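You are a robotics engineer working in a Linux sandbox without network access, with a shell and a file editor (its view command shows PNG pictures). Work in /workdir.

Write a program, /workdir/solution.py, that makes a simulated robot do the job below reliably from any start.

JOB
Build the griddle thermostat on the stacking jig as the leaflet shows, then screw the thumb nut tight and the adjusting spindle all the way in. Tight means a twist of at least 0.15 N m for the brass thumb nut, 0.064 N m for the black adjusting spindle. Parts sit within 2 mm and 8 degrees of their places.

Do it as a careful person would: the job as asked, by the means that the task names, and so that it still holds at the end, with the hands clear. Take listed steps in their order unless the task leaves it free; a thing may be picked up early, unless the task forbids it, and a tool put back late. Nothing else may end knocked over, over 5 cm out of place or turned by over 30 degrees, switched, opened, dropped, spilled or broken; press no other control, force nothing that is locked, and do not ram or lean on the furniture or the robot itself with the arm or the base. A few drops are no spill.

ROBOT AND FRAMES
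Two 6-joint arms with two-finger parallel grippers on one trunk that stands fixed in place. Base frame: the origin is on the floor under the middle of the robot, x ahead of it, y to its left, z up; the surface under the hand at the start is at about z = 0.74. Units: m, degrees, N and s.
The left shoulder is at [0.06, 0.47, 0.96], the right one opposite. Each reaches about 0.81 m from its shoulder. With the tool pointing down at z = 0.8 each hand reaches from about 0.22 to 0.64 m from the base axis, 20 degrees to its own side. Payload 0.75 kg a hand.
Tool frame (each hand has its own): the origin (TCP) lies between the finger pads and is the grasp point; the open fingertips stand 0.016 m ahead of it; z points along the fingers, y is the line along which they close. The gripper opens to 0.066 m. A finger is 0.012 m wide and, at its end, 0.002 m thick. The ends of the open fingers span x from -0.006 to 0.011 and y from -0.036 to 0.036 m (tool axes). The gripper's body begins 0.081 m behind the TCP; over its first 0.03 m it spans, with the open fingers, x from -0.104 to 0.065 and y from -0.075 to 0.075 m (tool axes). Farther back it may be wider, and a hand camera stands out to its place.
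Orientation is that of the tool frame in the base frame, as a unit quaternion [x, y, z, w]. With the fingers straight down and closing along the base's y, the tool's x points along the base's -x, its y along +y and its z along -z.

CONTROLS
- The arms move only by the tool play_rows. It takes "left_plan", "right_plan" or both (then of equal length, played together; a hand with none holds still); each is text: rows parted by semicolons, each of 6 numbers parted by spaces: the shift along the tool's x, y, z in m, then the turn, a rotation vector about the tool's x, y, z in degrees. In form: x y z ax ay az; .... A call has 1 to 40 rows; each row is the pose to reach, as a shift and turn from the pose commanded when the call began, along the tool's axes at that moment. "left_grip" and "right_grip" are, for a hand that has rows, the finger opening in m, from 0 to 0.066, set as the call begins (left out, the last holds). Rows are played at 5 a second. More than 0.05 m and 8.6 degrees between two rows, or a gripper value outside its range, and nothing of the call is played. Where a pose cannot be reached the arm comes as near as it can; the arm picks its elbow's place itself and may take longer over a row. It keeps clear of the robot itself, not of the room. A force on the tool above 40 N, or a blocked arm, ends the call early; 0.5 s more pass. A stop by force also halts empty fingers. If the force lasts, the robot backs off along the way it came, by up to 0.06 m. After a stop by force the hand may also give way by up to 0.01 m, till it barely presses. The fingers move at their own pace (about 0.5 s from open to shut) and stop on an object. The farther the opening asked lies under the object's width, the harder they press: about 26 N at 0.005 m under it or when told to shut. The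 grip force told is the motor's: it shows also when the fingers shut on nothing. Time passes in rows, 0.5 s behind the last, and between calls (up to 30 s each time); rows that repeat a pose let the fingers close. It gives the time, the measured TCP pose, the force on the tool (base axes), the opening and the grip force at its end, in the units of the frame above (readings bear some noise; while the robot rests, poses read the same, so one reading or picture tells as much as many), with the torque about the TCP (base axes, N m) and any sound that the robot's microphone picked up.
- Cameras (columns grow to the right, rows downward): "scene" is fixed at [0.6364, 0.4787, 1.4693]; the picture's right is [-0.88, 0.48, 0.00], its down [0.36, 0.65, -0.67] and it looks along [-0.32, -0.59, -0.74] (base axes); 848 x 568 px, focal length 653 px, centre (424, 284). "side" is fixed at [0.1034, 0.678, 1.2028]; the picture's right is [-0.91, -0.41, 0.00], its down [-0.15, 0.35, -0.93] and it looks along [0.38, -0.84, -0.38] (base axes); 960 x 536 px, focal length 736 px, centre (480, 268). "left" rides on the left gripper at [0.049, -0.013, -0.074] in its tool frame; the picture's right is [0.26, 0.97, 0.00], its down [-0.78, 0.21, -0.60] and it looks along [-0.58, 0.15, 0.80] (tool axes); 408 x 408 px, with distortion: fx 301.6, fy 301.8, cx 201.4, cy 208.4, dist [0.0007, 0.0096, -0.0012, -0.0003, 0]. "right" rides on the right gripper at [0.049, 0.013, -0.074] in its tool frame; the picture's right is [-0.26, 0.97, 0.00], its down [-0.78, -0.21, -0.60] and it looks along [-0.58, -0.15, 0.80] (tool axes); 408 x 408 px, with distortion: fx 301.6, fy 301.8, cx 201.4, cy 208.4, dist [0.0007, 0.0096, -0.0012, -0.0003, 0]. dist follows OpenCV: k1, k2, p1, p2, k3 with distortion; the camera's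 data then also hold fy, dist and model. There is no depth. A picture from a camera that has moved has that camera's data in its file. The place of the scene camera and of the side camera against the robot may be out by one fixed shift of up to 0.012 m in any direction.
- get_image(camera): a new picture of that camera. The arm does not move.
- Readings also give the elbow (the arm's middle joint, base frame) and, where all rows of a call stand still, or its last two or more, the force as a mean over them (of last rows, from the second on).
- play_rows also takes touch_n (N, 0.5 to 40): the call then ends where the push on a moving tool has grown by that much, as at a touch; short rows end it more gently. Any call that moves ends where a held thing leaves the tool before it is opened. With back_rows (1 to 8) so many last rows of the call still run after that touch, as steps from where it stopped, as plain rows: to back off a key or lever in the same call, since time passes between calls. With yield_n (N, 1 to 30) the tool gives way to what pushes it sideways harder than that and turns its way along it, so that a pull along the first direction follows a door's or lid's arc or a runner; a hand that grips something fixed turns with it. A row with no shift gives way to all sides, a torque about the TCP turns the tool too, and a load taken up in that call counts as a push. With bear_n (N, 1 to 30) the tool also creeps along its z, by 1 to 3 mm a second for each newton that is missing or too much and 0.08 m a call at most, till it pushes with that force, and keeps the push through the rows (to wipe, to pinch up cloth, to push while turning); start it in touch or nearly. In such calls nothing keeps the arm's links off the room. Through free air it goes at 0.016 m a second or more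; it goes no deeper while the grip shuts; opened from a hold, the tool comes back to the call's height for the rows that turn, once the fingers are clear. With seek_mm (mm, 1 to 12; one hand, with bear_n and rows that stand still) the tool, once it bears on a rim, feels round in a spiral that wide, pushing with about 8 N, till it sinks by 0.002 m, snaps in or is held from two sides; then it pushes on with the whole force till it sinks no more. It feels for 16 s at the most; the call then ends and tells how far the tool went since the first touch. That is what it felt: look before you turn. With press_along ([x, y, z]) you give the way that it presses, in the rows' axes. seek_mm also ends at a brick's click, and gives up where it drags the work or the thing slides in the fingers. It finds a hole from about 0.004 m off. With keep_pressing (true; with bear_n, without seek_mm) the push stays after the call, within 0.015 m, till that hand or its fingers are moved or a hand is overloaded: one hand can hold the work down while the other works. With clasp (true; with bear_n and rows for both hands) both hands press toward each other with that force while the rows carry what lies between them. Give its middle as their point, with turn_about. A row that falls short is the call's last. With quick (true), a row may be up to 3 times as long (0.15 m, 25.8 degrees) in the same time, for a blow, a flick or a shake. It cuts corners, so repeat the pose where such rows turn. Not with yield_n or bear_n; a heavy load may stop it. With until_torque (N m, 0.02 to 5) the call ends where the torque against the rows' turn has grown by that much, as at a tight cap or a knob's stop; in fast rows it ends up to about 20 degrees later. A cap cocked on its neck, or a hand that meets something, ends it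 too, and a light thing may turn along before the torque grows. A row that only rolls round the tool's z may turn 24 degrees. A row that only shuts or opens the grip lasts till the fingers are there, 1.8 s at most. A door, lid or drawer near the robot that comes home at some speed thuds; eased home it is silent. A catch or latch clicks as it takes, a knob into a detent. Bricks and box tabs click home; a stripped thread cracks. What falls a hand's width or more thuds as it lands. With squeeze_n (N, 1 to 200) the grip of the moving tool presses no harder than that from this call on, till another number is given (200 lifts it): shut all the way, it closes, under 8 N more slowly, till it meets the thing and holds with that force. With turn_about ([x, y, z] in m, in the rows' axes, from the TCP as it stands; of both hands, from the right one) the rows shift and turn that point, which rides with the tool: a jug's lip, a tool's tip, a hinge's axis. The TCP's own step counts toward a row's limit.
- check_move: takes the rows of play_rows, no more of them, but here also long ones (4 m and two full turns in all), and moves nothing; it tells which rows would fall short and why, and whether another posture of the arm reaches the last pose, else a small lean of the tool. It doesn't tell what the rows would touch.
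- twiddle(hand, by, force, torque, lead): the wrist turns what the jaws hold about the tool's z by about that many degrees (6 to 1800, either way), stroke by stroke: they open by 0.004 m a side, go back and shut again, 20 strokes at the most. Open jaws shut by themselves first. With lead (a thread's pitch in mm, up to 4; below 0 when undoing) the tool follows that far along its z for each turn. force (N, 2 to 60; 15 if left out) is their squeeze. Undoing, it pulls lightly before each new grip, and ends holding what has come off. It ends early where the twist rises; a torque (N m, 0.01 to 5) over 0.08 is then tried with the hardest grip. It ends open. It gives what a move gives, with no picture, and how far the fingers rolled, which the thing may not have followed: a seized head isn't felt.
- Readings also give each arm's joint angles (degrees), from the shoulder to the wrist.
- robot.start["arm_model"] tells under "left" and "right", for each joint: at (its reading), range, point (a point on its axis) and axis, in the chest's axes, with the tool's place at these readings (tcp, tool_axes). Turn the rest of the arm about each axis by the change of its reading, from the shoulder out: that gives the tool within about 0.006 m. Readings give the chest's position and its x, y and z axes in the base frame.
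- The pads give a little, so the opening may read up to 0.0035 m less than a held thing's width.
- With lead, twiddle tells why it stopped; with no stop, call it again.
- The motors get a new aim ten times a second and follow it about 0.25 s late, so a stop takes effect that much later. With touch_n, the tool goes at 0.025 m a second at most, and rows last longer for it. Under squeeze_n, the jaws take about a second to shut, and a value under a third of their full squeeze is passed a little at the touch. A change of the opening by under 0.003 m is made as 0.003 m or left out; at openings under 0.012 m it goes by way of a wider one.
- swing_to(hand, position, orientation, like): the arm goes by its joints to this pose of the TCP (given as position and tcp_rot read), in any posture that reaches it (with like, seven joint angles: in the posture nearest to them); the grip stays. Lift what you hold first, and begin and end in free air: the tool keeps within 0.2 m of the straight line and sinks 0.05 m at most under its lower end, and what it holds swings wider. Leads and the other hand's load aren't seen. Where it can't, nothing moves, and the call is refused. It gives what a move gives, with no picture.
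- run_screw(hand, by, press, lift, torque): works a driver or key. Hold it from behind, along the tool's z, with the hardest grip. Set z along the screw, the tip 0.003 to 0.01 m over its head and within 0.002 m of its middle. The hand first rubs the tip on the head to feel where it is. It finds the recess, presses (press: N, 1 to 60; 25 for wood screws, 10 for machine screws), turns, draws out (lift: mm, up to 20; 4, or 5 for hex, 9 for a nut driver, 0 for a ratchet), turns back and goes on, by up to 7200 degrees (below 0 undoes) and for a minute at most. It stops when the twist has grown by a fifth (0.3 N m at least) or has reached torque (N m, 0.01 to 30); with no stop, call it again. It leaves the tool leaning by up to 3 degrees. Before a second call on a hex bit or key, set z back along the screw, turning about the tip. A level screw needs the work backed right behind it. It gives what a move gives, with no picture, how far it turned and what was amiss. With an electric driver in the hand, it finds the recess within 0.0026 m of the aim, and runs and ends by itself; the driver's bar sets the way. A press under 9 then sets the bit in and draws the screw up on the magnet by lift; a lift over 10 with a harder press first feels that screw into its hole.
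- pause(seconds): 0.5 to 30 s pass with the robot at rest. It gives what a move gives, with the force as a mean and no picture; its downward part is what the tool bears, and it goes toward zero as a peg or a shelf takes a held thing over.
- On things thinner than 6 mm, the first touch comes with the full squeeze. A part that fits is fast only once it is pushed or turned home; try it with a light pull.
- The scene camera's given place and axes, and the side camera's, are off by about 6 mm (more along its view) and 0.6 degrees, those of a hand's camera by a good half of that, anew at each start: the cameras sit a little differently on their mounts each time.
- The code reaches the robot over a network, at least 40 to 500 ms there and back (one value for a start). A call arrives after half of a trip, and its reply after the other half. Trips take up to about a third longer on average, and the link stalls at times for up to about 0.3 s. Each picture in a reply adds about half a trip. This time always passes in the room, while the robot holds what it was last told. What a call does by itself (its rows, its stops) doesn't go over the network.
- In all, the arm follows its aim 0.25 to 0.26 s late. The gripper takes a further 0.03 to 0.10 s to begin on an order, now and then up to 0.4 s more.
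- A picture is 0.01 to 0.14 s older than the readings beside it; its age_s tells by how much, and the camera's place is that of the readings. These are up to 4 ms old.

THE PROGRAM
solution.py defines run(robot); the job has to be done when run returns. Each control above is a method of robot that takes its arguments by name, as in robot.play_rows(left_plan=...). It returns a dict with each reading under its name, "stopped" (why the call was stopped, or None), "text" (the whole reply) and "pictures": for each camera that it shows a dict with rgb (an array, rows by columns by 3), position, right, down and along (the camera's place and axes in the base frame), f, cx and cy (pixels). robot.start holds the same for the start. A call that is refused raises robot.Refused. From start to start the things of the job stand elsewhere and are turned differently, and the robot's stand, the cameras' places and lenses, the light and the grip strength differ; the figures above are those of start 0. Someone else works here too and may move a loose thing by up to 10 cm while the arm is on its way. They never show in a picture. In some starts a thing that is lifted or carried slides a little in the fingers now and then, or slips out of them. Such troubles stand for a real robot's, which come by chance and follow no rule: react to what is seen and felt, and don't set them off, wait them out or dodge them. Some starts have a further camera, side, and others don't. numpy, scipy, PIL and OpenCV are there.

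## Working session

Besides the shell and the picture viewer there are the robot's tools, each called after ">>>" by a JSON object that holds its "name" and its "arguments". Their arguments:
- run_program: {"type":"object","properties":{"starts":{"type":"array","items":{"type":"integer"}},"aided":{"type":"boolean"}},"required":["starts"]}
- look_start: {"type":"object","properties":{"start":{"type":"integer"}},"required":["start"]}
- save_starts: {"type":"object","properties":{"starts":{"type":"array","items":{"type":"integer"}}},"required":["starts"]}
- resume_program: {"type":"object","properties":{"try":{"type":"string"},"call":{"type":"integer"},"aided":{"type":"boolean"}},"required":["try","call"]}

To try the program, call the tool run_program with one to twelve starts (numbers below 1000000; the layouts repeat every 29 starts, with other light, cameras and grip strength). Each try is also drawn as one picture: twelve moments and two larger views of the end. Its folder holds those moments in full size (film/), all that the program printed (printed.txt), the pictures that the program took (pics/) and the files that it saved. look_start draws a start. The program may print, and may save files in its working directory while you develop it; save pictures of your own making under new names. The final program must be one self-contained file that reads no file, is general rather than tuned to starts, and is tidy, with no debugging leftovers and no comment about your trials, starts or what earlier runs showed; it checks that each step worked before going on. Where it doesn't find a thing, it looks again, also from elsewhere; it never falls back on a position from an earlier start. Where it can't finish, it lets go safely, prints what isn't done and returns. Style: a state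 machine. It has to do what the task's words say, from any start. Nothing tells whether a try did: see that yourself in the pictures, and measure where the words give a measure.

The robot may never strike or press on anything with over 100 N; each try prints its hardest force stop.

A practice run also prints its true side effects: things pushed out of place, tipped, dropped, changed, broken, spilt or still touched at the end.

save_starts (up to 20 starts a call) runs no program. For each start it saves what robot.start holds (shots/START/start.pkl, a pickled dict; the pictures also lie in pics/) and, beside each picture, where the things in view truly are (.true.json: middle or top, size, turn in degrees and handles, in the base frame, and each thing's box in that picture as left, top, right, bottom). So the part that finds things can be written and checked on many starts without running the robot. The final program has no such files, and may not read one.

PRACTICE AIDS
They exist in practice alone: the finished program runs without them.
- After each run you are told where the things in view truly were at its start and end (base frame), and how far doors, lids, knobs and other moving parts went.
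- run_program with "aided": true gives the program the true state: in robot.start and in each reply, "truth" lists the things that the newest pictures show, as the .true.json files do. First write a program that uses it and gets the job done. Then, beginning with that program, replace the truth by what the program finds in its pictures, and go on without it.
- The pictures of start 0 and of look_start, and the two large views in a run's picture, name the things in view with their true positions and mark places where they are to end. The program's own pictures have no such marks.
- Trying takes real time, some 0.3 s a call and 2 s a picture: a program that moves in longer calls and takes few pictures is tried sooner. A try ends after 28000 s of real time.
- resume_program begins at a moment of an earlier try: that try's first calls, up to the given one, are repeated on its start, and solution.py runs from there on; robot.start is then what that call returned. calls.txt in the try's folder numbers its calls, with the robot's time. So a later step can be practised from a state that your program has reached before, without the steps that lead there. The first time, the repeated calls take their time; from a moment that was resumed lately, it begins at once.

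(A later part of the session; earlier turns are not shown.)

```bash
cd /workdir && cat src/j_job.py
```

```text
# ---------------------------------------------------------------- the job

class Step:
    """One step of the leaflet. In mm on the jig: the part's seat, the mouth it must find, and the highest thing under it."""

    def __init__(self, kind, seat, mouth, top=44, along=0, lead=0):
        self.kind, self.seat, self.mouth, self.top = kind, seat * MM, mouth * MM, top * MM
        self.along, self.lead = along * MM, np.array([lead * MM, 0, 0])


class Thread:
    """How a part is screwed: its height when home and the fingertips' height on it (mm), squeeze (N) and twist (N m)."""

    def __init__(self, home, hold, squeeze, twist):
        self.home, self.hold, self.squeeze, self.twist, self.pitch = home * MM, hold, squeeze, twist, MM


STEPS = (Step('bracket', 0, 5.6, 25.5, lead=-22), Step('bimetal', 2.5, 44), Step('tube', 3.7, 44),
         Step('ring', 3.7, 29.7), Step('brass', 11.7, 29.7), Step('ring', 12.8, 29.7), Step('copper', 20.8, 29.7),
         Step('ring', 21.9, 29.7), Step('bridge', 30.1, 44), Step('nut', 38.6, 44),
         Step('spindle', 31, 41.7, 41.7, along=44))
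THREADS = {'nut': Thread(32.6, 6.5, 28, 0.2), 'spindle': Thread(24.6, 28.5, 12, 0.1)}
JIG_ROOM = Block((-44, 76), (-27, 27), (0, 80), None)


class Job:
    """The state machine. Each state is a method that gives the next state."""

    def __init__(self, robot):
        self.bench, self.refused = Bench(robot), robot.Refused
        self.belief, self.things, self.arms = self.bench.belief, self.bench.things, self.bench.arms
        self.steps, self.visits, self.shunned, self.passed, self.fumbles = list(STEPS), {}, [], [], 0
        self.part = self.carry = self.arm = None
        self.stalled = False

    def run(self):
        state = self.start
        while state:
            key = len(self.steps), state.__name__
            self.visits[key] = self.visits.get(key, 0) + 1
            if self.visits[key] > PATIENCE.get(state.__name__, 10):
                state = self.give_up
            try:
                state = state()
            except (Stuck, self.refused, np.linalg.LinAlgError) as trouble:
                print('%s: %s' % (state.__name__, trouble))
                state = {self.give_up: self.finish, self.finish: None}.get(state, self.recover)

    # What the states go by.

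    def loose(self):
        return [t for t in self.things if not t.fixed]

    def step_of(self, part):
        return next(s for s in self.steps if s.kind == part.kind)

    def seat(self, step, height=None):
        """The pose of a step's part on the stack, on its seat or at another height."""
        jig = self.bench.known('jig')[0].T
        brackets = [t.T for t in self.bench.known('bracket') if t.fixed]
        base = brackets[0] if brackets else jig
        guides = apply(jig, [0.026, 0, 0]) - base[:3, 3]
        yaw = np.arctan2(guides[1], guides[0]) if step.kind in STRIPS[:3] else yaw_of(base)
        T = pose([*base[:2, 3], jig[2, 3]], rot_z(yaw)) @ pose([step.along, 0, step.seat if height is None else height])
        if step.kind == 'spindle':
            for bridge in (t for t in self.bench.known('bridge') if t.fixed):
                T[:2, 3] = apply(bridge.T, [step.along, 0, 0])[:2]
        return T

    def tool_for(self, height):
        """The tool's pose that brings the held part to this height over the jig, turned as planned."""
        spin = pose(self.spin[:3, 3] * [1, 1, 0] + UP * self.spin[2, 3] * (self.spin[2, 2] < 0), self.spin[:3, :3])
        return self.seat(self.steps[0], height) @ spin @ inv(self.part.own)

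    def height_of_part(self):
        """The height over the jig of the part's underside at its hole, whichever way up it is."""
        middle = self.part.shape.centre * UP if self.part.kind in TWO_ENDED else 0 * UP
        return apply(self.part.T, middle)[2] - middle[2] - self.bench.known('jig')[0].T[2, 3]

    def on_jig(self, part):
        return JIG_ROOM.depth(apply(inv(self.bench.known('jig')[0].T) @ part.T, part.shape.P)).min() < 0

    def over_seat(self):
        """Whether the part is the next one of the stack and is at least on its way down to its seat."""
        step = self.steps[0]
        return (self.part.kind == step.kind and self.height_of_part() < step.top + 0.004
                and norm(self.part.T[:2, 3] - self.seat(step)[:2, 3]) < 0.005)

    def seated(self):
        part, step = self.part, self.steps[0]
        return (self.over_seat() and self.height_of_part() < step.seat + 3.5 * MM
                and (part.T[2, 2] > 0.9 or part.kind in TWO_ENDED and part.T[2, 2] < -0.9)
                and (part.kind in ROUND or abs(gap(part.T, self.seat(step))[5]) < 7 * DEG))

    def gripping(self):
        return self.arm.opening > self.width - min(5 * MM, self.width / 2) or self.width < 3 * MM

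    def watch(self):
        if not self.gripping() or self.bench.watch(self.part) < 0.25:
            raise Stuck('the %s is not in the hand as it should be' % self.part.kind)

    def take_hold(self, arm, width):
        """Shuts the jaws on the part, which they draw to their middle."""
        self.arm, self.width, self.misses = arm, width, 0
        arm.jaws(0, squeeze_n=200)
        own = inv(arm.tool) @ self.part.T
        own[1, 3] -= apply(own @ self.grip.T, TIP)[1] - TIP[1]
        self.belief.put(self.part, own, spread_of((1, 0.5, 1), (3, 4, 2)), holder=arm)

    def let_go(self, T, sigma):
        self.arm.jaws(self.width + RELEASE_PLAY)
        self.belief.put(self.part, T, sigma)
        self.bench.rise(self.arm)

    def tie_to_stack(self, height=None):
        """Takes the part to be on the stack, on its seat or at this height."""
        brackets = [t for t in self.bench.known('bracket') if t.fixed]
        sigma = spread_of(0.3, (0.5, 0.5, 0.01 if self.part.kind in ROUND else 2))
        self.belief.put(self.part, self.seat(self.steps[0], height), sigma, on=(brackets or self.bench.known('jig'))[0])
        for bracket in brackets:
            self.belief.loosen(bracket, spread_of((0.3, 0.3, 0), (0, 0, 0.5)))

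    def leave_on_stack(self):
        self.let_go(self.part.T, spread_of(1, 2))
        self.tie_to_stack()

    def set_down(self, place):
        arm, part = self.arm, self.part
        self.bench.travel(arm, self.bench.over(arm, place @ inv(part.own)))
        self.bench.watch(part)
        for height in (12, 4, -1):
            arm.glide(shifted(place, UP * height * MM) @ inv(part.own), 0.004)
        self.let_go(shifted(place, (part.T[:3, 3] - place[:3, 3]) * [1, 1, 0]), spread_of((1, 1, 0.3), (0.5, 0.5, 2)))

    def close_in(self, arm, goal, away):
        """Brings the open hand to a pose that goes with the part's, looking on the way. False if it does not show."""
        for distance in (0.04, 0.014):
            arm.glide(shifted(goal(), away * distance))
            if self.bench.look(arm).get(self.part, 0) < 0.35:
                return False
        arm.glide(shifted(goal(), away * 0.004), 0.004)
        for _ in range(3):
            arm.glide(shifted(goal(), away * -0.0003), 0.002)
            miss = gap(arm.tool, goal())[:3]
            if norm(cross(miss, away)) < 1.2 * MM and -1.5 * MM < miss @ away < 0.7 * MM:
                break
        return True

    # The states.

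    def start(self):
        for arm in self.arms:
            arm.anchor(arm.q)
        return self.survey_fixtures

    def survey_fixtures(self):
        """Finds the jig, the holders and the leaflet, and learns from them how far the arms' readings are off."""
        bench = self.bench
        for thing in list(self.things):
            self.belief.drop(thing)
        self.shots = bench.sweep()
        if not bench.find_jig(self.shots):
            return self.survey_fixtures
        bench.calibrate(self.shots, afresh=True)
        bench.find(['leaflet'], self.shots, -1)
        bench.seek(['tray', 'rack'], self.shots, 0.35, 2)
        bench.gauge_stretch()
        bench.calibrate(self.shots, afresh=True)
        return self.survey_parts

    def survey_parts(self):
        bench = self.bench
        for part in self.loose():
            self.belief.drop(part)
        shots, self.shots = self.shots, []
        if not shots:
            shots = bench.sweep()
            bench.calibrate(shots)
        for holder in bench.known('tray') + bench.known('rack'):
            more = [shot for view in ((5, 0), (25, 45)) for shot in bench.shoot(holder.T[:3, 3], 0.21, *view)]
            bench.calibrate(more)
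            shots += more
        bench.seek([s.kind for s in self.steps], shots, 0.5, 5)
        bench.calibrate(shots, afresh=len(self.steps) == len(STEPS))
        return self.choose

    def choose(self):
        """Picks the part to move next: one that lies on the jig, or else the next step's."""
        if not self.steps:
            return self.finish
        loose = [t for t in self.loose() if t not in self.passed]
        wanted = [t for t in loose if t.kind == self.steps[0].kind]
        if not wanted:
            return self.survey_parts

        def crowding(part):
            return norm(apply(part.T, part.shape.P[::8])[:, None] - cloud_of(
                [t for t in self.things if t is not part], part.T[:3, 3], 1)[::3]).min()

        self.part = next(filter(self.on_jig, loose), None) or max(wanted, key=crowding)
        return self.locate

    def locate(self):
        self.part = self.bench.find_again(self.part)
        if not self.part:
            return self.survey_parts
        if not self.seated():
            return self.plan
        self.tie_to_stack(self.height_of_part() if self.part.kind in THREADS else None)
        return self.accept

    def plan(self):
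        step = self.step_of(self.part)
        self.carry = plan_carry(self.arms, self.part, self.seat(step), self.things, step is self.steps[0], self.shunned)
        return self.pick if self.carry and self.fumbles < 3 else self.push

    def push(self):
        """Pushes a part that cannot be taken where it lies into the open."""
        push, self.fumbles = plan_push(self.arms, self.part, self.things, self.bench.random), 0
        if push is None:
            return self.pick if self.carry else self.pass_over
        arm, start, end = push.arm, push.start @ push.grip.T, push.to @ push.grip.T
        self.bench.travel(arm, self.bench.over(arm, shifted(start, 0.03 * UP)), 0)
        for height in (0.03, 0.008):
            arm.glide(shifted(start, height * UP))
            self.bench.look(arm)
        for T in (start, end):
            arm.glide(T, 0.003, touch_n=20)
        self.belief.put(self.part, shifted(self.part.T, 0.8 * (end - start)[:3, 3]), spread_of(10, 20))
        self.bench.rise(arm)
        return self.locate

    def pass_over(self):
        """Leaves a part where it is for now."""
        self.passed.append(self.part)
        return self.choose

    def pick(self):
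        arm, part, self.grip = self.carry.arm, self.part, self.carry.grip
        self.arm, self.source = arm, self.carry.start
        if part.kind in ROUND:
            self.belief.put(part, self.carry.start, spread_of((1, 1, 0.15), 0.2) if abs(part.T[2, 2]) > 0.999
                            else spread_of(1, 2))
        self.belief.loosen(part, spread_of((1.5, 1.5, 0), (0, 0, 2 * (abs(part.T[2, 2]) < 0.999 or part.kind not in ROUND))))
        self.bench.travel(arm, self.bench.over(arm, shifted(part.T @ self.grip.T, 0.04 * UP)), self.grip.width + PICK_PLAY)
        if not self.close_in(arm, lambda: part.T @ self.grip.T, UP):
            return self.locate
        self.shunned.append(self.grip)
        self.fumbles += 1
        self.take_hold(arm, self.grip.width)
        if self.gripping():
            arm.glide(shifted(arm.tool, 0.03 * UP), 0.006)
        self.watch()
        self.shunned.pop()
        self.fumbles = 0
        return self.hand_over if self.carry.route == 'hand' else self.route

    def hand_over(self):
        """Passes the part to the other hand, which takes it from its upper side."""
        giver, taker, part, width = self.arm, self.bench.other(self.arm), self.part, self.width
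        self.grip, air = plan_handover(taker, part, width, self.seat(self.step_of(part)), self.things)
        if self.grip is None:
            return self.route
        self.bench.travel(giver, air @ inv(part.own))
        self.watch()
        self.bench.swing(taker, part.T @ self.grip.T @ pose([0, 0, -0.07]), self.grip.width + PICK_PLAY)
        self.bench.look(taker)
        if not self.close_in(taker, lambda: part.T @ self.grip.T, -taker.tool[:3, 2]):
            taker.glide(taker.tool @ pose([0, 0, -0.06]))
            return self.hand_over
        self.take_hold(taker, self.grip.width)
        giver.jaws(width + PICK_PLAY)
        giver.glide(giver.tool @ pose([0, 0, -0.07]))
        self.bench.park(giver)
        self.watch()
        return self.route

    def route(self):
        """Decides, from how the part lies in the hand, whether it can go on the stack or must be laid down."""
        step = self.step_of(self.part)
        direct = step is self.steps[0] and self.misses < 2
        self.carry = plan_placing(self.arms, self.part, self.width, self.seat(step), self.things, direct)
        if self.carry is None:
            return self.put_back
        self.spin = inv(self.seat(step)) @ self.carry.to
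        return self.thread if self.carry.route == 'goal' else self.lay_down

    def lay_down(self):
        self.set_down(self.carry.to)
        return self.choose

    def put_back(self):
        self.shunned.append(self.grip)
        self.set_down(self.source)
        return self.choose

    def thread(self):
        """Brings the part over the stack and feels it onto the stud, the tube, the pin or into the boss."""
        arm, part, step = self.arm, self.part, self.steps[0]
        self.bench.travel(arm, self.bench.over(arm, self.tool_for(step.top + 0.025)))
        for height in (0.025, 0.008):
            arm.glide(self.tool_for(step.top + height))
            self.watch()
        for attempt in range(9):
            arm.glide(self.tool_for(step.mouth + 0.003 + 0.002 * (part.kind == 'bracket')), 0.004)
            self.watch()
            aside = (0.5 + 0.4 * self.misses) * MM * (attempt > 2) * rot_z(attempt * 2.4)[:, 0]
            if self.dip(apply(self.seat(step, step.mouth), step.lead) + aside):
                return self.lower
        return self.back_off

    def back_off(self):
        """Lifts the part off the stack after a try that failed, and looks at it against other ground."""
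        self.misses += 1
        self.bench.hold_aside(self.arm)
        self.misses += self.bench.watch(self.part) < 0.25
        return self.route

    def dip(self, mouth):
        """Lines the part up by the finest joints and lowers it by the shoulder alone. True if it went past the mouth."""
        arm, part = self.arm, self.part
        lead = self.steps[0].lead + (2 * part.shape.centre if self.spin[2, 2] < 0 else 0)
        for trims_left in range(5, -1, -1):
            point = apply(part.T, lead)
            J = arm.effect(point)[:3, :6]
            third = max((2, 3, 4), key=lambda k: abs(np.linalg.det(J[:, [0, 1, k]])) * (0.2 if k == 2 else 1))
            J = J[:, [0, 1, third]]
            turn = np.linalg.solve(J, mouth - point)
            miss, height = (np.abs(turn) * norm(J.T))[::2], point[2] - mouth[2]
            if not trims_left or miss.max() < 0.45 * MM and height > 0.3 * MM:
                break
            q = arm.q.copy()
            q[[0, third]] += turn[::2] * (miss > 0.3 * MM)
            height += J[2, ::2] @ turn[::2]
            if height < 0.8 * MM:
                q[1] += (2.5 * MM - height) / J[2, 1]
            arm.follow([q])
        q = arm.q.copy()
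        q[1] -= (height + 4.5 * MM) / J[2, 1]
        arm.follow(np.linspace(arm.q, q, 5)[1:], rest=False)
        if apply(part.T, lead)[2] < mouth[2] - 1.7 * MM:
            self.watch()
        return apply(part.T, lead)[2] < mouth[2] - 1.7 * MM

    def lower(self):
        """Takes the part down to its seat, rocks it where it hangs, and lets go of it there or well on its way."""
        arm, step = self.arm, self.steps[0]
        target = step.seat + self.spin[2, 3] - (2 * self.part.shape.centre[2] if self.spin[2, 2] < 0 else 0)
        hangs = 0
        while hangs < 3 and self.height_of_part() > target + (1.2 + 1.5 * hangs) * MM:
            height = self.height_of_part()
            T = self.tool_for(max(height - 0.007, target - 0.0025))
            for yaw in (hangs, -hangs, 0) if hangs else (0,):
                arm.glide(turned_about(T, self.seat(step)[:3, 3], rot_z(1.5 * yaw * DEG)), 0.003, rest=False)
            if self.height_of_part() > max(height - 2 * MM, target + 1.2 * MM):
                hangs += 1
                self.watch()
        self.watch()
        if self.height_of_part() > step.mouth - (7 if step.kind == 'spindle' else 2.5) * MM:
            return self.back_off
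        self.leave_on_stack()
        return self.check

    def check(self):
        """Looks from two sides whether the part sits on the stack as it should. If not, it is sought."""
        arm, part = self.arm, self.part
        self.belief.loosen(part, spread_of((0.2, 0.2, 2.5), (3, 3, 0)))
        signs = [self.bench.presence(part, arm.view(), arm)]
        for turn in (30, -30):
            signs += [self.bench.presence(part, shot.view, arm)
                      for shot in self.bench.shoot(part.T[:3, 3], 0.15, 40, turn, arms=[arm])]
            if np.mean(signs[-2:]) > 0.4 and self.seated():
                return self.accept
        return self.locate

    def accept(self):
        """Counts the part to the stack, and goes on to the next step unless it is still to be screwed."""
        self.part.fixed, thread = True, THREADS.get(self.part.kind)
        if thread and not (self.stalled and self.height_of_part() < thread.home + 1.2 * MM):
            return self.screw
        self.steps.pop(0)
        self.part, self.passed, self.stalled = None, [], False
        return self.choose

    def screw(self):
        """Brings the open hand round the nut or the spindle, at the start of its arc."""
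        part, thread = self.part, THREADS[self.part.kind]
        self.strokes = Strokes(self.arms, part.kind, self.seat(self.steps[0], thread.home), thread.hold,
                               [t for t in self.things if t is not part])
        self.arm = arm = self.strokes.arm
        self.turns, self.heights, self.gently, self.stalled = 0.0, [], False, False
        self.bench.travel(arm, self.bench.over(arm, shifted(self.along_arc()[0], 0.04 * UP)), self.strokes.opening)
        return self.stroke if self.close_in(arm, lambda: self.along_arc()[0], UP) else self.check

    def along_arc(self, sink=0.0):
        return self.strokes.tools(self.seat(self.steps[0], self.height_of_part() - sink)[:3, 3])

    def stroke(self):
        """Turns the part by one arc and goes back with open jaws.

        A long stroke ends where the part resists. Near home the strokes are short and go on while the fingers slip,
        so that their squeeze sets the twist.
        """
        arm, part, thread = self.arm, self.part, THREADS[self.part.kind]
        short, self.gently = self.gently or self.height_of_part() < thread.home + 0.5 * MM, False
        try:
            arm.follow(arm.path_through(self.along_arc(0.0015)[1:8 if short else None]), 0, wait=6, rest=False,
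                       squeeze_n=thread.squeeze, **({} if short else {'until_torque': thread.twist}))
        except Stuck as stop:
            if 'torque' not in str(stop):
                raise
            self.gently = True
        tools = self.along_arc()
        here = np.abs(arm.joints_for(tools) - arm.q).sum(1).argmin()
        arm.follow(arm.path_through(tools[here::-1]), self.strokes.opening, wait=4, rest=False)
        turns = (self.strokes.arc[0] - self.strokes.arc[here]) / (2 * np.pi)
        self.turns += turns
        part.own = shifted(part.own, -UP * np.clip(self.height_of_part() - thread.home, 0, turns * thread.pitch))
        self.belief.loosen(part, spread_of((0.05, 0.05, 0.4), (0.2, 0.2, 0)))
        return self.judge

    def judge(self):
        """Looks how far down the part is, to tell when it no longer follows the fingers. The first turn doesn't count."""
        if self.bench.look(self.arm).get(self.part, 0) < 0.3:
            raise Stuck('the %s does not show' % self.part.kind)
        height = self.height_of_part()
        self.heights.append((self.turns, height))
        idle = self.turns - max([1] + [turns for turns, was in self.heights if was > height + 0.35 * MM])
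        self.gently |= idle > 0.85
        if idle < 1.35:
            return self.stroke
        self.stalled = True
        self.bench.rise(self.arm)
        return self.check

    def recover(self):
        """After a move that went wrong: goes on with the part if it is still held, or else looks for it."""
        part, arm = self.part, self.arm
        if part and part.holder:
            arm = self.arm = part.holder
            seen = self.gripping() and self.bench.watch(part) > 0.25
            inside = self.over_seat() and self.height_of_part() < self.steps[0].mouth - 2.5 * MM
            if seen or self.gripping() and self.on_jig(part) and not inside:
                return self.lower if inside else self.back_off
            if self.over_seat():
                self.leave_on_stack()
                return self.check
            self.let_go(part.T, spread_of(3, 10))
        elif part and part.fixed:
            arm.jaws(GRIPS[part.kind][0].width + PICK_PLAY)
        for arm in self.arms:
            self.bench.rise(arm)
        if part and part.fixed:
            return self.check
        return self.choose if self.bench.known('jig') else self.survey_fixtures

    def give_up(self):
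        """Says what is not done, and puts a part that is still in a hand back where it was taken."""
        print('Not done:', ', '.join(step.kind for step in self.steps))
        if self.part and self.part.holder:
            self.set_down(self.source)
        return self.finish

    def finish(self):
        for arm in self.arms:
            self.bench.park(arm)
        return None


PATIENCE = {'survey_fixtures': 3, 'survey_parts': 4, 'choose': 20, 'locate': 15, 'stroke': 150, 'judge': 150}


def run(robot):
    Job(robot).run()
```

```bash
cd /workdir && cat src/d_things.py && cat dev/bm.py dev/t45.py && cat dev/lib.py
```

```text
# ---------------------------------------------------------------- the parts and fixtures (mm)

STEEL, BRASS, COPPER, WHITE, BROWN, BLACK, CREAM, BLUED, TABLE = range(9)


def screws(x0, x1, y, z):
    return [Rod(7.4, (z - 1, z + 0.1), at=(x, side * (y - 7))) for x in (x0 + 7, x1 - 7) for side in (-1, 1)]


def pin(d, height, cone, at):
    return [Rod(d, (0, height), STEEL, at), Rod((d, 2), (height, height + cone), STEEL, at)]


def strip(x0, x1, thick, stuff):
    return [Block((x0, x1), (-8, 8), (0, thick), stuff), Rod(20, (0, thick), stuff)]


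def spring(tail, contact, stuff):
    return Shape(strip(0, 50, 1.1, stuff) + [Block((tail, 0), (-5, 5), (0, 1.1), stuff),
                                             Block((tail, tail + 1.1), (-5, 5), (1.1, 11), stuff),
                                             Rod(7, contact, STEEL, (44, 0))], [Rod(12.4, (0, 1.1))])


def finger(side):
    def y(*span):
        return sorted(0.4 + side * v for v in span)
    return Shape([Block((-22.6, 19.5), y(6, 26.5), (-40, 16), BLACK, top=((-1.5, 8.3), y(0, 1.5)))], step=1.5)


def finger_root(side):
    return Shape([Block((-24, 27), sorted((side * 9, side * 70)), (-70, -42), BLACK,
                        top=((-24, 25), sorted((side * 6, side * 70))))], step=12)


SHAPES = {
    'jig': Shape([Block((-46, 78), (-29, 29), (-14, 0), STEEL)] + pin(5, 5.6, 2, (-22, 0))
                 + pin(6, 22.5, 3, (26, -11.6)) + pin(6, 22.5, 3, (26, 11.6)), marks=screws(-46, 78, 29, 0), step=2),
    'rack': Shape([Block((-62, 62), (-68, 68), (0, 8), CREAM), Block((-27, -21), (-54, 54), (8, 17), CREAM),
                   Block((11, 17), (-54, 54), (8, 17), CREAM)], marks=screws(-62, 62, 68, 8), step=2.5),
    'tray': Shape([Block((-70, 70), (-50, 50), (0, 8), CREAM), Block((-21, -15), (-40, -12), (8, 17), CREAM),
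                   Block((25, 31), (-40, -12), (8, 17), CREAM), Rod(5.2, (8, 16), CREAM, (-38, 22)),
                   Rod(14, (8, 30), CREAM, (32, 22))], [Rod(7, (8, 30), at=(32, 22))],
                  marks=screws(-70, 70, 50, 8), step=2.5),
    'leaflet': Shape([Block((-210, 210), (-96, 96), (0, 265), WHITE, top=((-210, 210), (50, 54)))], step=12),
    'platform': Shape([Block((-200, 180), (-640, 640), (770, 833), BLACK)], step=40),
    'bracket': Shape(strip(-30, 62, 2.5, STEEL) + [Rod(6, (2.5, 43), STEEL), Rod((6, 4.4), (43, 44), STEEL),
                                                   Block((59.5, 62), (-12, 12), (0, 30.1), STEEL),
                                                   Block((59.5, 62), (-12, -8.6), (30.1, 35), STEEL),
                                                   Block((59.5, 62), (8.6, 12), (30.1, 35), STEEL)],
                     [Rod(5.6, (0, 2.5), at=(-22, 0))]),
    'bimetal': Shape(strip(0, 50, 1.2, BLUED) + [Rod(7, (1.2, 9), WHITE, (44, 0))], [Rod(6.4, (0, 1.2))]),
    'brass': spring(-35, (1.1, 4.8), BRASS),
    'copper': spring(-26, (-3.8, 0), COPPER),
    'bridge': Shape(strip(0, 66, 2.4, STEEL) + [Rod(14.6, (2.4, 11.6), BRASS, (44, 0))],
                    [Rod(6.7, (0, 2.4)), Rod(6, (0, 11.6), at=(44, 0))]),
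    'tube': Shape([Rod(11.8, (0, 26), BROWN)], [Rod(6.4, (0, 26))]),
    'ring': Shape([Rod(22, (0, 8), WHITE)], [Rod(12.3, (0, 8))]),
    'nut': Shape([Rod(13, (0, 3), BRASS), Rod(23.6, (3, 13), BRASS)], [Rod(6.9, (0, 13))]),
    'spindle': Shape([Rod(4.8, (0, 5), WHITE), Rod(5.2, (5, 18), STEEL), Rod(11, (18, 24), STEEL),
                      Rod(25, (24, 36), BLACK)]),
}
FIXTURES, STRIPS = ('jig', 'rack', 'tray'), ('bimetal', 'brass', 'copper', 'bridge')
ROUND, TWO_ENDED = ('tube', 'ring', 'nut', 'spindle'), ('tube', 'ring')
FINGERS = {side: (finger(side), finger_root(side)) for side in (-1, 1)}


def resting(kind, pitch, roll=0):
    R = rot_y(pitch * DEG) @ rot_x(roll * DEG)
    return pose([0, 0, TABLE_Z - (SHAPES[kind].P @ R[2]).min()], R)


RESTS = {kind: [resting(kind, *np.atleast_1d(turn)) for turn in turns] for kind, turns in {
    'jig': (0,), 'rack': (0,), 'tray': (0,), 'leaflet': (0,), 'bracket': (0, (-2, 90), (-2, -90)),
    'bimetal': (0, 188.8), 'brass': (0, 175.6), 'copper': (-3.3, 172.5), 'bridge': (0, 191.1, (2, 98), (2, -98)),
    'tube': (0, 90), 'ring': (0, 90), 'nut': (0, 180, 90), 'spindle': (67, 180)}.items()}


def rest_like(kind, T):
    """The pose of rest on the table that is most nearly the same way up as T."""
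    if kind in ROUND:
        up = abs(T[2, 2]) if kind in TWO_ENDED else T[2, 2]
        return min(RESTS[kind], key=lambda R: abs(np.arccos(np.clip(up, -1, 1)) - tilt_of(R)))
    return max(RESTS[kind], key=lambda R: R[2, :3] @ T[2, :3])
"""offline benchmark helpers: recorded survey shots -> fake bench"""
from ck import *
live.JOB[0]=type("J",(),dict(cur="",part=None))()
class FShot:
    def __init__(s,l):s.l=l;s.view=view_of(l);s.jigs=None
class FBench(Bench):
    def __init__(s,things,seed=1):
        class B:
            def add(b,t,sig):s.things.append(t);return t
        s.things=things;s.belief=B();s.random=np.random.default_rng(seed)
    def sights(s,shots):
        out=[]
        for sh in shots:
            tool,op=sh.l[8],sh.l[9]
            F=[(x,tool@pose([0,side*op/2,0]),None) for side,xs in FINGERS.items() for x in xs]
            out.append(Sight(sh.view,[PLATFORM]+[(t.shape,t.T,t) for t in s.things]+F))
        return out
def runs(lo='026'):
    return [os.path.basename(d) for d in sorted(glob.glob('/workdir/runs/0*')) if os.path.basename(d)>=lo and os.path.exists(d+'/looks.pkl')]
def cache(run):
    p='/tmp/bm_%s.pkl'%run
    if not os.path.exists(p):
        A=[]
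        for l in looks(run):
            if l[1] not in('survey_fixtures','survey_parts'):break
            A.append(l)
        one=[l for l in A if len(l[6])==1][-18:]
        key=lambda l:l[2].tobytes()[:4000]
        lastof={}
        for l in A:lastof[key(l)]=l
        order=list(dict.fromkeys(key(l) for l in A))
        first=[lastof[key(l)] for l in one]
        rest=[lastof[k] for k in order if k not in set(map(key,one))]
        pickle.dump((one,first,rest,A[-1][6]),open(p,'wb'))
    return pickle.load(open(p,'rb'))
def lay(run):return int(run.split('start')[1])%29
def true_fix(run,jigT):
    off=np.r_[SHIFT.get(lay(run),(0,0)),0];Rm=rot_z(-np.pi/2)
    d=jigT[:3,3]-(np.array([0.492,-0.008,0.754])+off);d[2]=0
    return {n:pose(p+off+d,Rm) for n,p in(('rack',(0.472,0.176,0.74)),('tray',(0.492,-0.230,0.74)))},d
"""fixture search on recorded shots"""
from bm import *
R=[r for r in runs() if len(sys.argv)<3 or any(a in r for a in sys.argv[2:])]
part=sys.argv[1]
if '/' in part:R=R[int(part[0])::int(part[2])]
for run in R:
    try:one,first,rest,th=cache(run)
    except Exception as e:print(run,'skip');continue
    shots=[FShot(l) for l in one];jig=one[-1][6][0][1]
    things=[Thing('jig',jig)]+[Thing(k,T) for k,T in th if k=='leaflet']
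    tf,_=true_fix(run,jig);s=run
    B=FBench(things);S=B.sights(shots)
    for kind in('tray','rack'):
        F=Search(kind,S,things,B.random).finds()
        ok=lambda f:norm(gap(f.T,tf[kind])/spread_of(5,4))<1
        g=[f for f in F if ok(f)][:1];b=[f for f in F if not ok(f)][:1]
        d=lambda f:'c%.2f e%.2f w%.2f'%(f.colour,f.edges,f.worth)
        s+=' | %s %s vs %s'%(kind,d(g[0]) if g else 'NONE',(d(b[0])+' y%.0f,%.0f'%(b[0].T[1,3]*1e3,yaw_of(b[0].T)/DEG)) if b else '-')
    print(s,flush=True)
import sys,pickle,glob,json,os,time
sys.path.insert(0,'/workdir/dev')
from plot import *
for f in sorted(glob.glob('/workdir/src/*.py')):exec(compile(open(f).read(),f,'exec'))
np.set_printoptions(suppress=True,linewidth=200,precision=2)
NAMES={'stud bracket':'bracket','grey bimetal strip':'bimetal','brown ceramic tube':'tube','white ceramic ring':'ring','brass contact spring':'brass','copper contact spring':'copper','steel top bridge':'bridge','brass thumb nut':'nut','black adjusting spindle':'spindle'}
SHIFT={2:(.05,0),24:(.05,0),23:(.1,0),3:(0,-.05),6:(0,-.05),7:(0,-.05),10:(0,-.05),15:(0,-.05),20:(0,-.1),26:(0,-.2)}
U6=np.array([1e3]*3+[57.296]*3)
def truth(start):
    th={}
    for f in glob.glob(f'/workdir/shots/{start%29}/pics/*.true.json'):
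        for t in json.load(open(f))['things']:
            if t['name'] in NAMES:th[(t['name'],tuple(t['centre']))]=t
    return list(th.values())
def true_pose(t):
    n=NAMES[t['name']];sh=SHAPES[n];R=rot_z(t['yaw']*DEG);c=(sh.P.min(0)+sh.P.max(0))/2
    if n=='spindle':R=rot_z((t['yaw']-90)*DEG)@rot_y(t['tilt']*DEG)
    if n=='copper':R=R@rot_y(-t['tilt']*DEG)
    return pose(np.array(t['centre'])-R@c,R)
def seed(B,start):
    off=np.r_[SHIFT.get(start%29,(0,0)),0];Rm=rot_z(-np.pi/2);out={}
    for n,p in(('jig',(0.492,-0.008,0.754)),('rack',(0.472,0.176,0.74)),('tray',(0.492,-0.230,0.74))):
        out[n]=[B.add(Thing(n,pose(p+off,Rm)),spread_of((2,2,.05),(.03,.03,.5)))]
    for t in truth(start):
        n=NAMES[t['name']];T=true_pose(t);flat=t['tilt']==0
        if flat:T[2,3]=t['foot_top_z'][0]
        out.setdefault(n,[]).append(B.add(Thing(n,T),spread_of((1,1,.15),(.2,.2,2)) if flat else spread_of(1.5,3)))
    return out
def draw(view,bodies,scale=2,box=None,gamma=0.8):
    im=cv2.resize((255*(view.rgb/255.)**gamma).astype(np.uint8),None,fx=scale,fy=scale,interpolation=cv2.INTER_CUBIC)
    items=[b[:2] for b in bodies]
    for k,(sh,T) in enumerate(items):
        if (T[:3,3]-view.T[:3,3])@view.T[:3,2]<0:continue
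        t=Trace(view,sh,T,[o for j,o in enumerate(items) if j!=k])
        for u in t.uv:cv2.circle(im,tuple(np.round(((u+0.5)*scale-0.5)*16).astype(int)),int(8+2*scale),(255,0,0),-1,cv2.LINE_AA,4)
    if box is not None:
        x,y,r=[int(v*scale) for v in box];im=cv2.copyMakeBorder(im,r,r,r,r,0);x=np.clip(x,0,im.shape[1]-2*r);y=np.clip(y,0,im.shape[0]-2*r);im=im[y:y+2*r,x:x+2*r]
    return im
```

```bash
cd /workdir && cat dev/ck.py dev/lk.py dev/story.sh && cat dev/live.py && ls runs | tr '\n' ' ' && df -h /tmp /workdir
```

```text
"""helpers: load checkpoints and looks offline"""
import live
from lib import *
def load_ck(path):
    r=live.Un(open(path,"rb")).load();live.JOB[0]=r[0];return r
def looks(run):
    f=open('/workdir/runs/'+run+'/looks.pkl','rb')
    while 1:
        try:yield pickle.load(f)
        except Exception:return
def view_of(l):
    n,cur,jpg,T,ff,c,th,arm,tool,op=l[:10]
    return View(dict(rgb=cv2.imdecode(jpg,1),f=ff,cx=c[0],cy=c[1],right=T[:3,0],down=T[:3,1],along=T[:3,2],position=T[:3,3]))
from builtins import print
"""lk.py RUNDIR i j k ... -> v/a.png with overlays"""
from lib import *
d=glob.glob('/workdir/runs/'+sys.argv[1]+'*')[-1] if '/' not in sys.argv[1] else sys.argv[1];want=[a for a in sys.argv[2:] if a[0]!='-'];f=open(d+'/looks.pkl','rb');ims={};raw='-r' in sys.argv;big='-b' in sys.argv
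while 1:
    try:n,cur,jpg,T,ff,c,th,arm,tool,op=pickle.load(f)
    except Exception:break
    if str(n) in want:
        v=View(dict(rgb=cv2.imdecode(jpg,1),f=ff,cx=c[0],cy=c[1],right=T[:3,0],down=T[:3,1],along=T[:3,2],position=T[:3,3]))
        B=[(SHAPES[k],P) for k,P in th if k!='leaflet']+[(FINGERS[s][0],tool@pose([0,s*op/2,0])) for s in(-1,1)]
        im=draw(v,[] if raw else B,2);im=im[100:660,128:688] if not big else cv2.resize(im,(560,560),interpolation=cv2.INTER_AREA)
        im=np.ascontiguousarray(im);cv2.putText(im,'%d %s'%(n,cur),(5,18),0,.6,(255,255,0),2);ims[str(n)]=im
grid([ims[w] for w in want if w in ims],min(3,len(ims)),'/workdir/v/a.png')
#!/bin/bash
# story.sh RUN_start kind [nth] : compact story of one step
grep -vE "^    (look|glide)|STROKE|presence|finds" /workdir/runs/$1/log.txt | awk -v k="$2" '/^==/{f=($6==k)} f' | sed -e 's/ cpu[0-9]*//' -e "s/\[{.*//" | cut -c1-${3:-135} | awk '/^    dip/{printf "%s%s%s%s%s; ", $2,$4,$5" ",$6" ",$7; d=1; next} /^== (choose|locate|plan|route|accept|check)/{next} {if(d)print ""; d=0; print}'
"""dev wrapper: logging + checkpoints around src"""
import lib
from lib import *
import io,traceback,resource
class Rob:
    def __init__(s,r):s.r=r;s.start=r.start;s.n=0;s.Refused=r.Refused;s.truth={};s.t=0;s.pic=None
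    def __getattr__(s,k):
        if k.startswith('__'):raise AttributeError(k)
        f=getattr(s.r,k)
        def g(**kw):
            o=f(**kw);s.n+=1;s.last=o;s.t=o.get('t',s.t)
            if k=='get_image':s.truth=o.get('truth') or []
            else:
                x=[l for l in o['text'].split('\n') if l.strip() and(':' not in l or l.split(':')[0].split('_')[0].split(' ')[0] not in('t','left','right','chest'))]
                if x or o['stopped']:L('   !! n%d'%s.n,o['stopped'],x)
            return o
        return g
LOG=None;R=None;NL=[0]
def L(*a):
    if LOG is None:return
    if LOG.tell()>3e6:os._exit(1)
    print(*a,file=LOG,flush=True)
lib.print=L
def V(d):return '['+' '.join('%.1f'%x for x in d)+']'
def wrap_(cls,name,f):
    o=getattr(cls,name);setattr(cls,name,lambda s,*a,**k:f(o,s,*a,**k))
JOB=[None]
def observe(o,s,view,arm):
    T0=arm.camera;p=JOB[0].part;P0=p.own if p else None;m=o(s,view,arm)
    if JOB[0].cur not in('survey_fixtures','survey_parts','judge'):
        L('    look',NL[0],arm.name[0],'cam',V(gap(arm.camera,T0)*U6),'part',V(gap(p.own,P0)*U6) if p else '',' '.join('%s%s %.2f'%('*'*(t is p),t.kind[:5],x) for t,x in m.items() if t is p or x<.35))
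    pickle.dump((NL[0],JOB[0].cur,cv2.imencode('.jpg',view.rgb,[1,93])[1],view.T,view.f,view.c,[(t.kind,t.T) for t in s.things],arm.name,arm.tool,arm.opening),LOOKS);LOOKS.flush();NL[0]+=1
    return m
wrap_(Belief,'observe',observe)
def glide(o,s,T,*a,**k):
    o(s,T,*a,**k);r=s.reply;L('    glide n%d'%R.n,s.name[0],'err',V(gap(s.tool,T)*U6),'F',V(r[s.name+'_ft_force']),'op %.1f'%(s.opening*1e3),'ease %.0f'%s.ease(T))
wrap_(Arm,'glide',glide)
def dip(o,s,mouth):
    n=R.n;ok=o(s,mouth);L('    dip',ok,'trims',R.n-n-1,V((apply(s.part.T,s.steps[0].lead)-mouth)*1e3),'F',V(s.arm.reply[s.arm.name+'_ft_force']));return ok
wrap_(Job,'dip',dip)
def find(o,s,kinds,shots,*a,**k):
    t0=time.process_time();F=o(s,kinds,shots,*a,**k)
    L('   find',len(kinds),'in',len(shots),':','; '.join('%s %s y%.0f t%.0f'%(t.kind,V(apply(t.T,t.shape.centre)*1e3),yaw_of(t.T)/DEG,tilt_of(t.T)/DEG) for t in F),'%.1fs'%(time.process_time()-t0));return F
wrap_(Bench,'find',find)
def finds(o,s,*a):
    F=o(s,*a)
    if JOB[0].cur=='locate':L('     finds',' | '.join('%s y%.0f t%.0f c%.2f e%.2f w%.2f'%(V(apply(f.T,s.shape.centre)*1e3),yaw_of(f.T)/DEG,tilt_of(f.T)/DEG,f.colour,f.edges,f.worth) for f in F[:3]))
    return F
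wrap_(Search,'finds',finds)
def presence(o,s,*a):
    r=o(s,*a);L('     presence %.2f'%r);return r
wrap_(Bench,'presence',presence)
TQ=['']
def play(o,s,aims,grip=None,**k):
    try:o(s,aims,grip,**k)
    finally:
        j=JOB[0]
        if j.cur=='stroke' and grip==0:
            r=s.reply;F=np.array(r[s.name+'_ft_force']);M=np.array(r[s.name+'_torque'])+cross(s.tool[:3,3]-j.part.T[:3,3],F)
            TQ[0]='F%s Mz %.3f grip %.1f op %.1f'%(V(F),M[2],r[s.name+'_gripper_force'],s.opening*1e3)
wrap_(Arm,'play',play)
SH={id(v):k for k,v in SHAPES.items()}
class Pk(pickle.Pickler):
    def persistent_id(s,o):
        if isinstance(o,Rob):return 'robot'
        if o is getattr(R,'Refused',1):return 'refused'
        if isinstance(o,Shape):return SH.get(id(o))
        if isinstance(o,Step):return 'step%d'%STEPS.index(o)
class Un(pickle.Unpickler):
    def persistent_load(s,k):return R if k=='robot' else getattr(R,'Refused',Stuck) if k=='refused' else STEPS[int(k[4:])] if k[:4]=='step' else SHAPES[k]
def TR(kind):
    th=R.truth.get('things',[]) if isinstance(R.truth,dict) else R.truth
    return [{k:v for k,v in t.items() if k not in('name','box','size','foot_top_z')} for t in th if NAMES.get(t.get('name'))==kind]
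def enter(o,s,state):
    s.cur=state.__name__;p=s.part
    if s.cur not in('stroke','judge','next_step'):L('== %s n%d t%.0f cpu%.0f'%(s.cur,R.n,R.t,time.process_time()),s.steps[0].kind if s.steps else '',p.kind if p else '')
    if s.cur in('choose','thread','screw','hand_over','pick','check'):
        for a in s.arms:a.reply={k:v for k,v in a.reply.items() if k!='pictures'}
        with open('ck%d_%s.pkl'%(R.n,s.cur),'wb') as f:Pk(f).dump((s,NL[0]))
    nxt=o(s,state);c=s.carry
    if s.cur=='judge':L('   STROKE n%d turns %.2f h %.2f gently %d'%(R.n,s.turns,s.height_of_part()*1e3,s.gently),TQ[0],TR(p.kind)) if s.part else 0
    if s.cur=='check':L('CHECK',p.kind,V(gap(p.T,s.seat(s.steps[0]))*U6),nxt.__name__,TR(p.kind))
    if s.cur=='survey_fixtures':L('   shifts',[V(a.shift*1e3) for a in s.arms],'bases',[V((a.base[:3,3]-a.shoulder)*1e3) for a in s.arms])
    if s.cur in('plan','route') and c:
        g=c.grip.T;L('   carry',c.route,c.arm.name,'score %.1f'%c.score,'tip',V(apply(g,TIP)*1e3),'z',np.round(g[:3,2],2),'w%.0f'%(c.grip.width*1e3),'to',V(c.to[:3,3]*1e3),'y%.0f'%(yaw_of(c.to)/DEG))
    return nxt
import inspect,textwrap
Job.enter=lambda s,st:st()
_src=open('/workdir/src/j_job.py').read()
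_run=textwrap.dedent(_src[_src.index('    def run(self):'):_src.index('    # What the states go by.')]).replace('state = state()','state = self.enter(state)')
_ns={};exec(_run,vars(lib),_ns);Job.run=_ns['run']
wrap_(Job,'enter',enter)
def go(robot,ck=None,stop=None):
    global LOG,R,LOOKS
    LOG=open('log.txt','w');LOOKS=open('looks.pkl','wb');R=Rob(robot)
    if ck:
        job,NL[0]=Un(open(ck,'rb')).load();R.n=int(os.path.basename(ck)[2:].split('_')[0])
        for a in job.arms:a.read(robot.start)
        first=job.cur;job.start=getattr(job,first)
    else:job=Job(R)
    JOB[0]=job
    if stop:
        e=Job.enter
        Job.enter=lambda s,st:None if stop(s,st.__name__) else e(s,st)
    try:job.run()
    except Exception:L(traceback.format_exc());print(traceback.format_exc()[-300:])
    print('left',[s.kind for s in job.steps],'n',R.n,'cpu %.0f'%time.process_time(),'MB',resource.getrusage(0).ru_maxrss>>10,'repeats',{'%d%s'%(11-k[0],k[1]):v for k,v in job.visits.items() if v>1 and k[1] not in('choose','judge','plan','locate')})
003_start0 004_start0 005_start0 005_start1 006_start2 007_start3 008_start0 008_start6 009_start0 009_start6 010_start0 011_start0 011_start1 011_start2 012_start0 013_start0 014_start0 015_start0 016_start0 017_start0 018_start0 019_start0 020_start0 021_start0 022_start0 023_start0 023_start1 023_start10 023_start14 023_start15 023_start19 023_start2 023_start21 023_start23 023_start26 023_start7 023_start8 024_start29 024_start30 025_start1 025_start29 025_start30 026_start29 026_start31 026_start33 026_start34 026_start37 026_start38 026_start39 026_start55 027_start59 027_start60 027_start62 027_start67 027_start69 027_start70 027_start74 027_start75 027_start76 027_start84 028_start100 028_start101 028_start102 028_start106 028_start107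 028_start108 028_start110 028_start90 028_start93 028_start94 029_start104 029_start111 029_start112 029_start114 029_start115 029_start118 029_start123 029_start129 029_start95 029_start97 030_start145 030_start146 030_start147 030_start148 030_start149 030_start150 030_start151 030_start152 030_start153 030_start154 031_start152 032_start155 032_start156 032_start157 032_start158 032_start159 032_start160 032_start161 032_start162 032_start181 032_start210 Filesystem      Size  Used Avail Use% Mounted on
/dev/vda        252G  7.2G   74G   9% /
/dev/vda        252G  7.2G   74G   9% /
```

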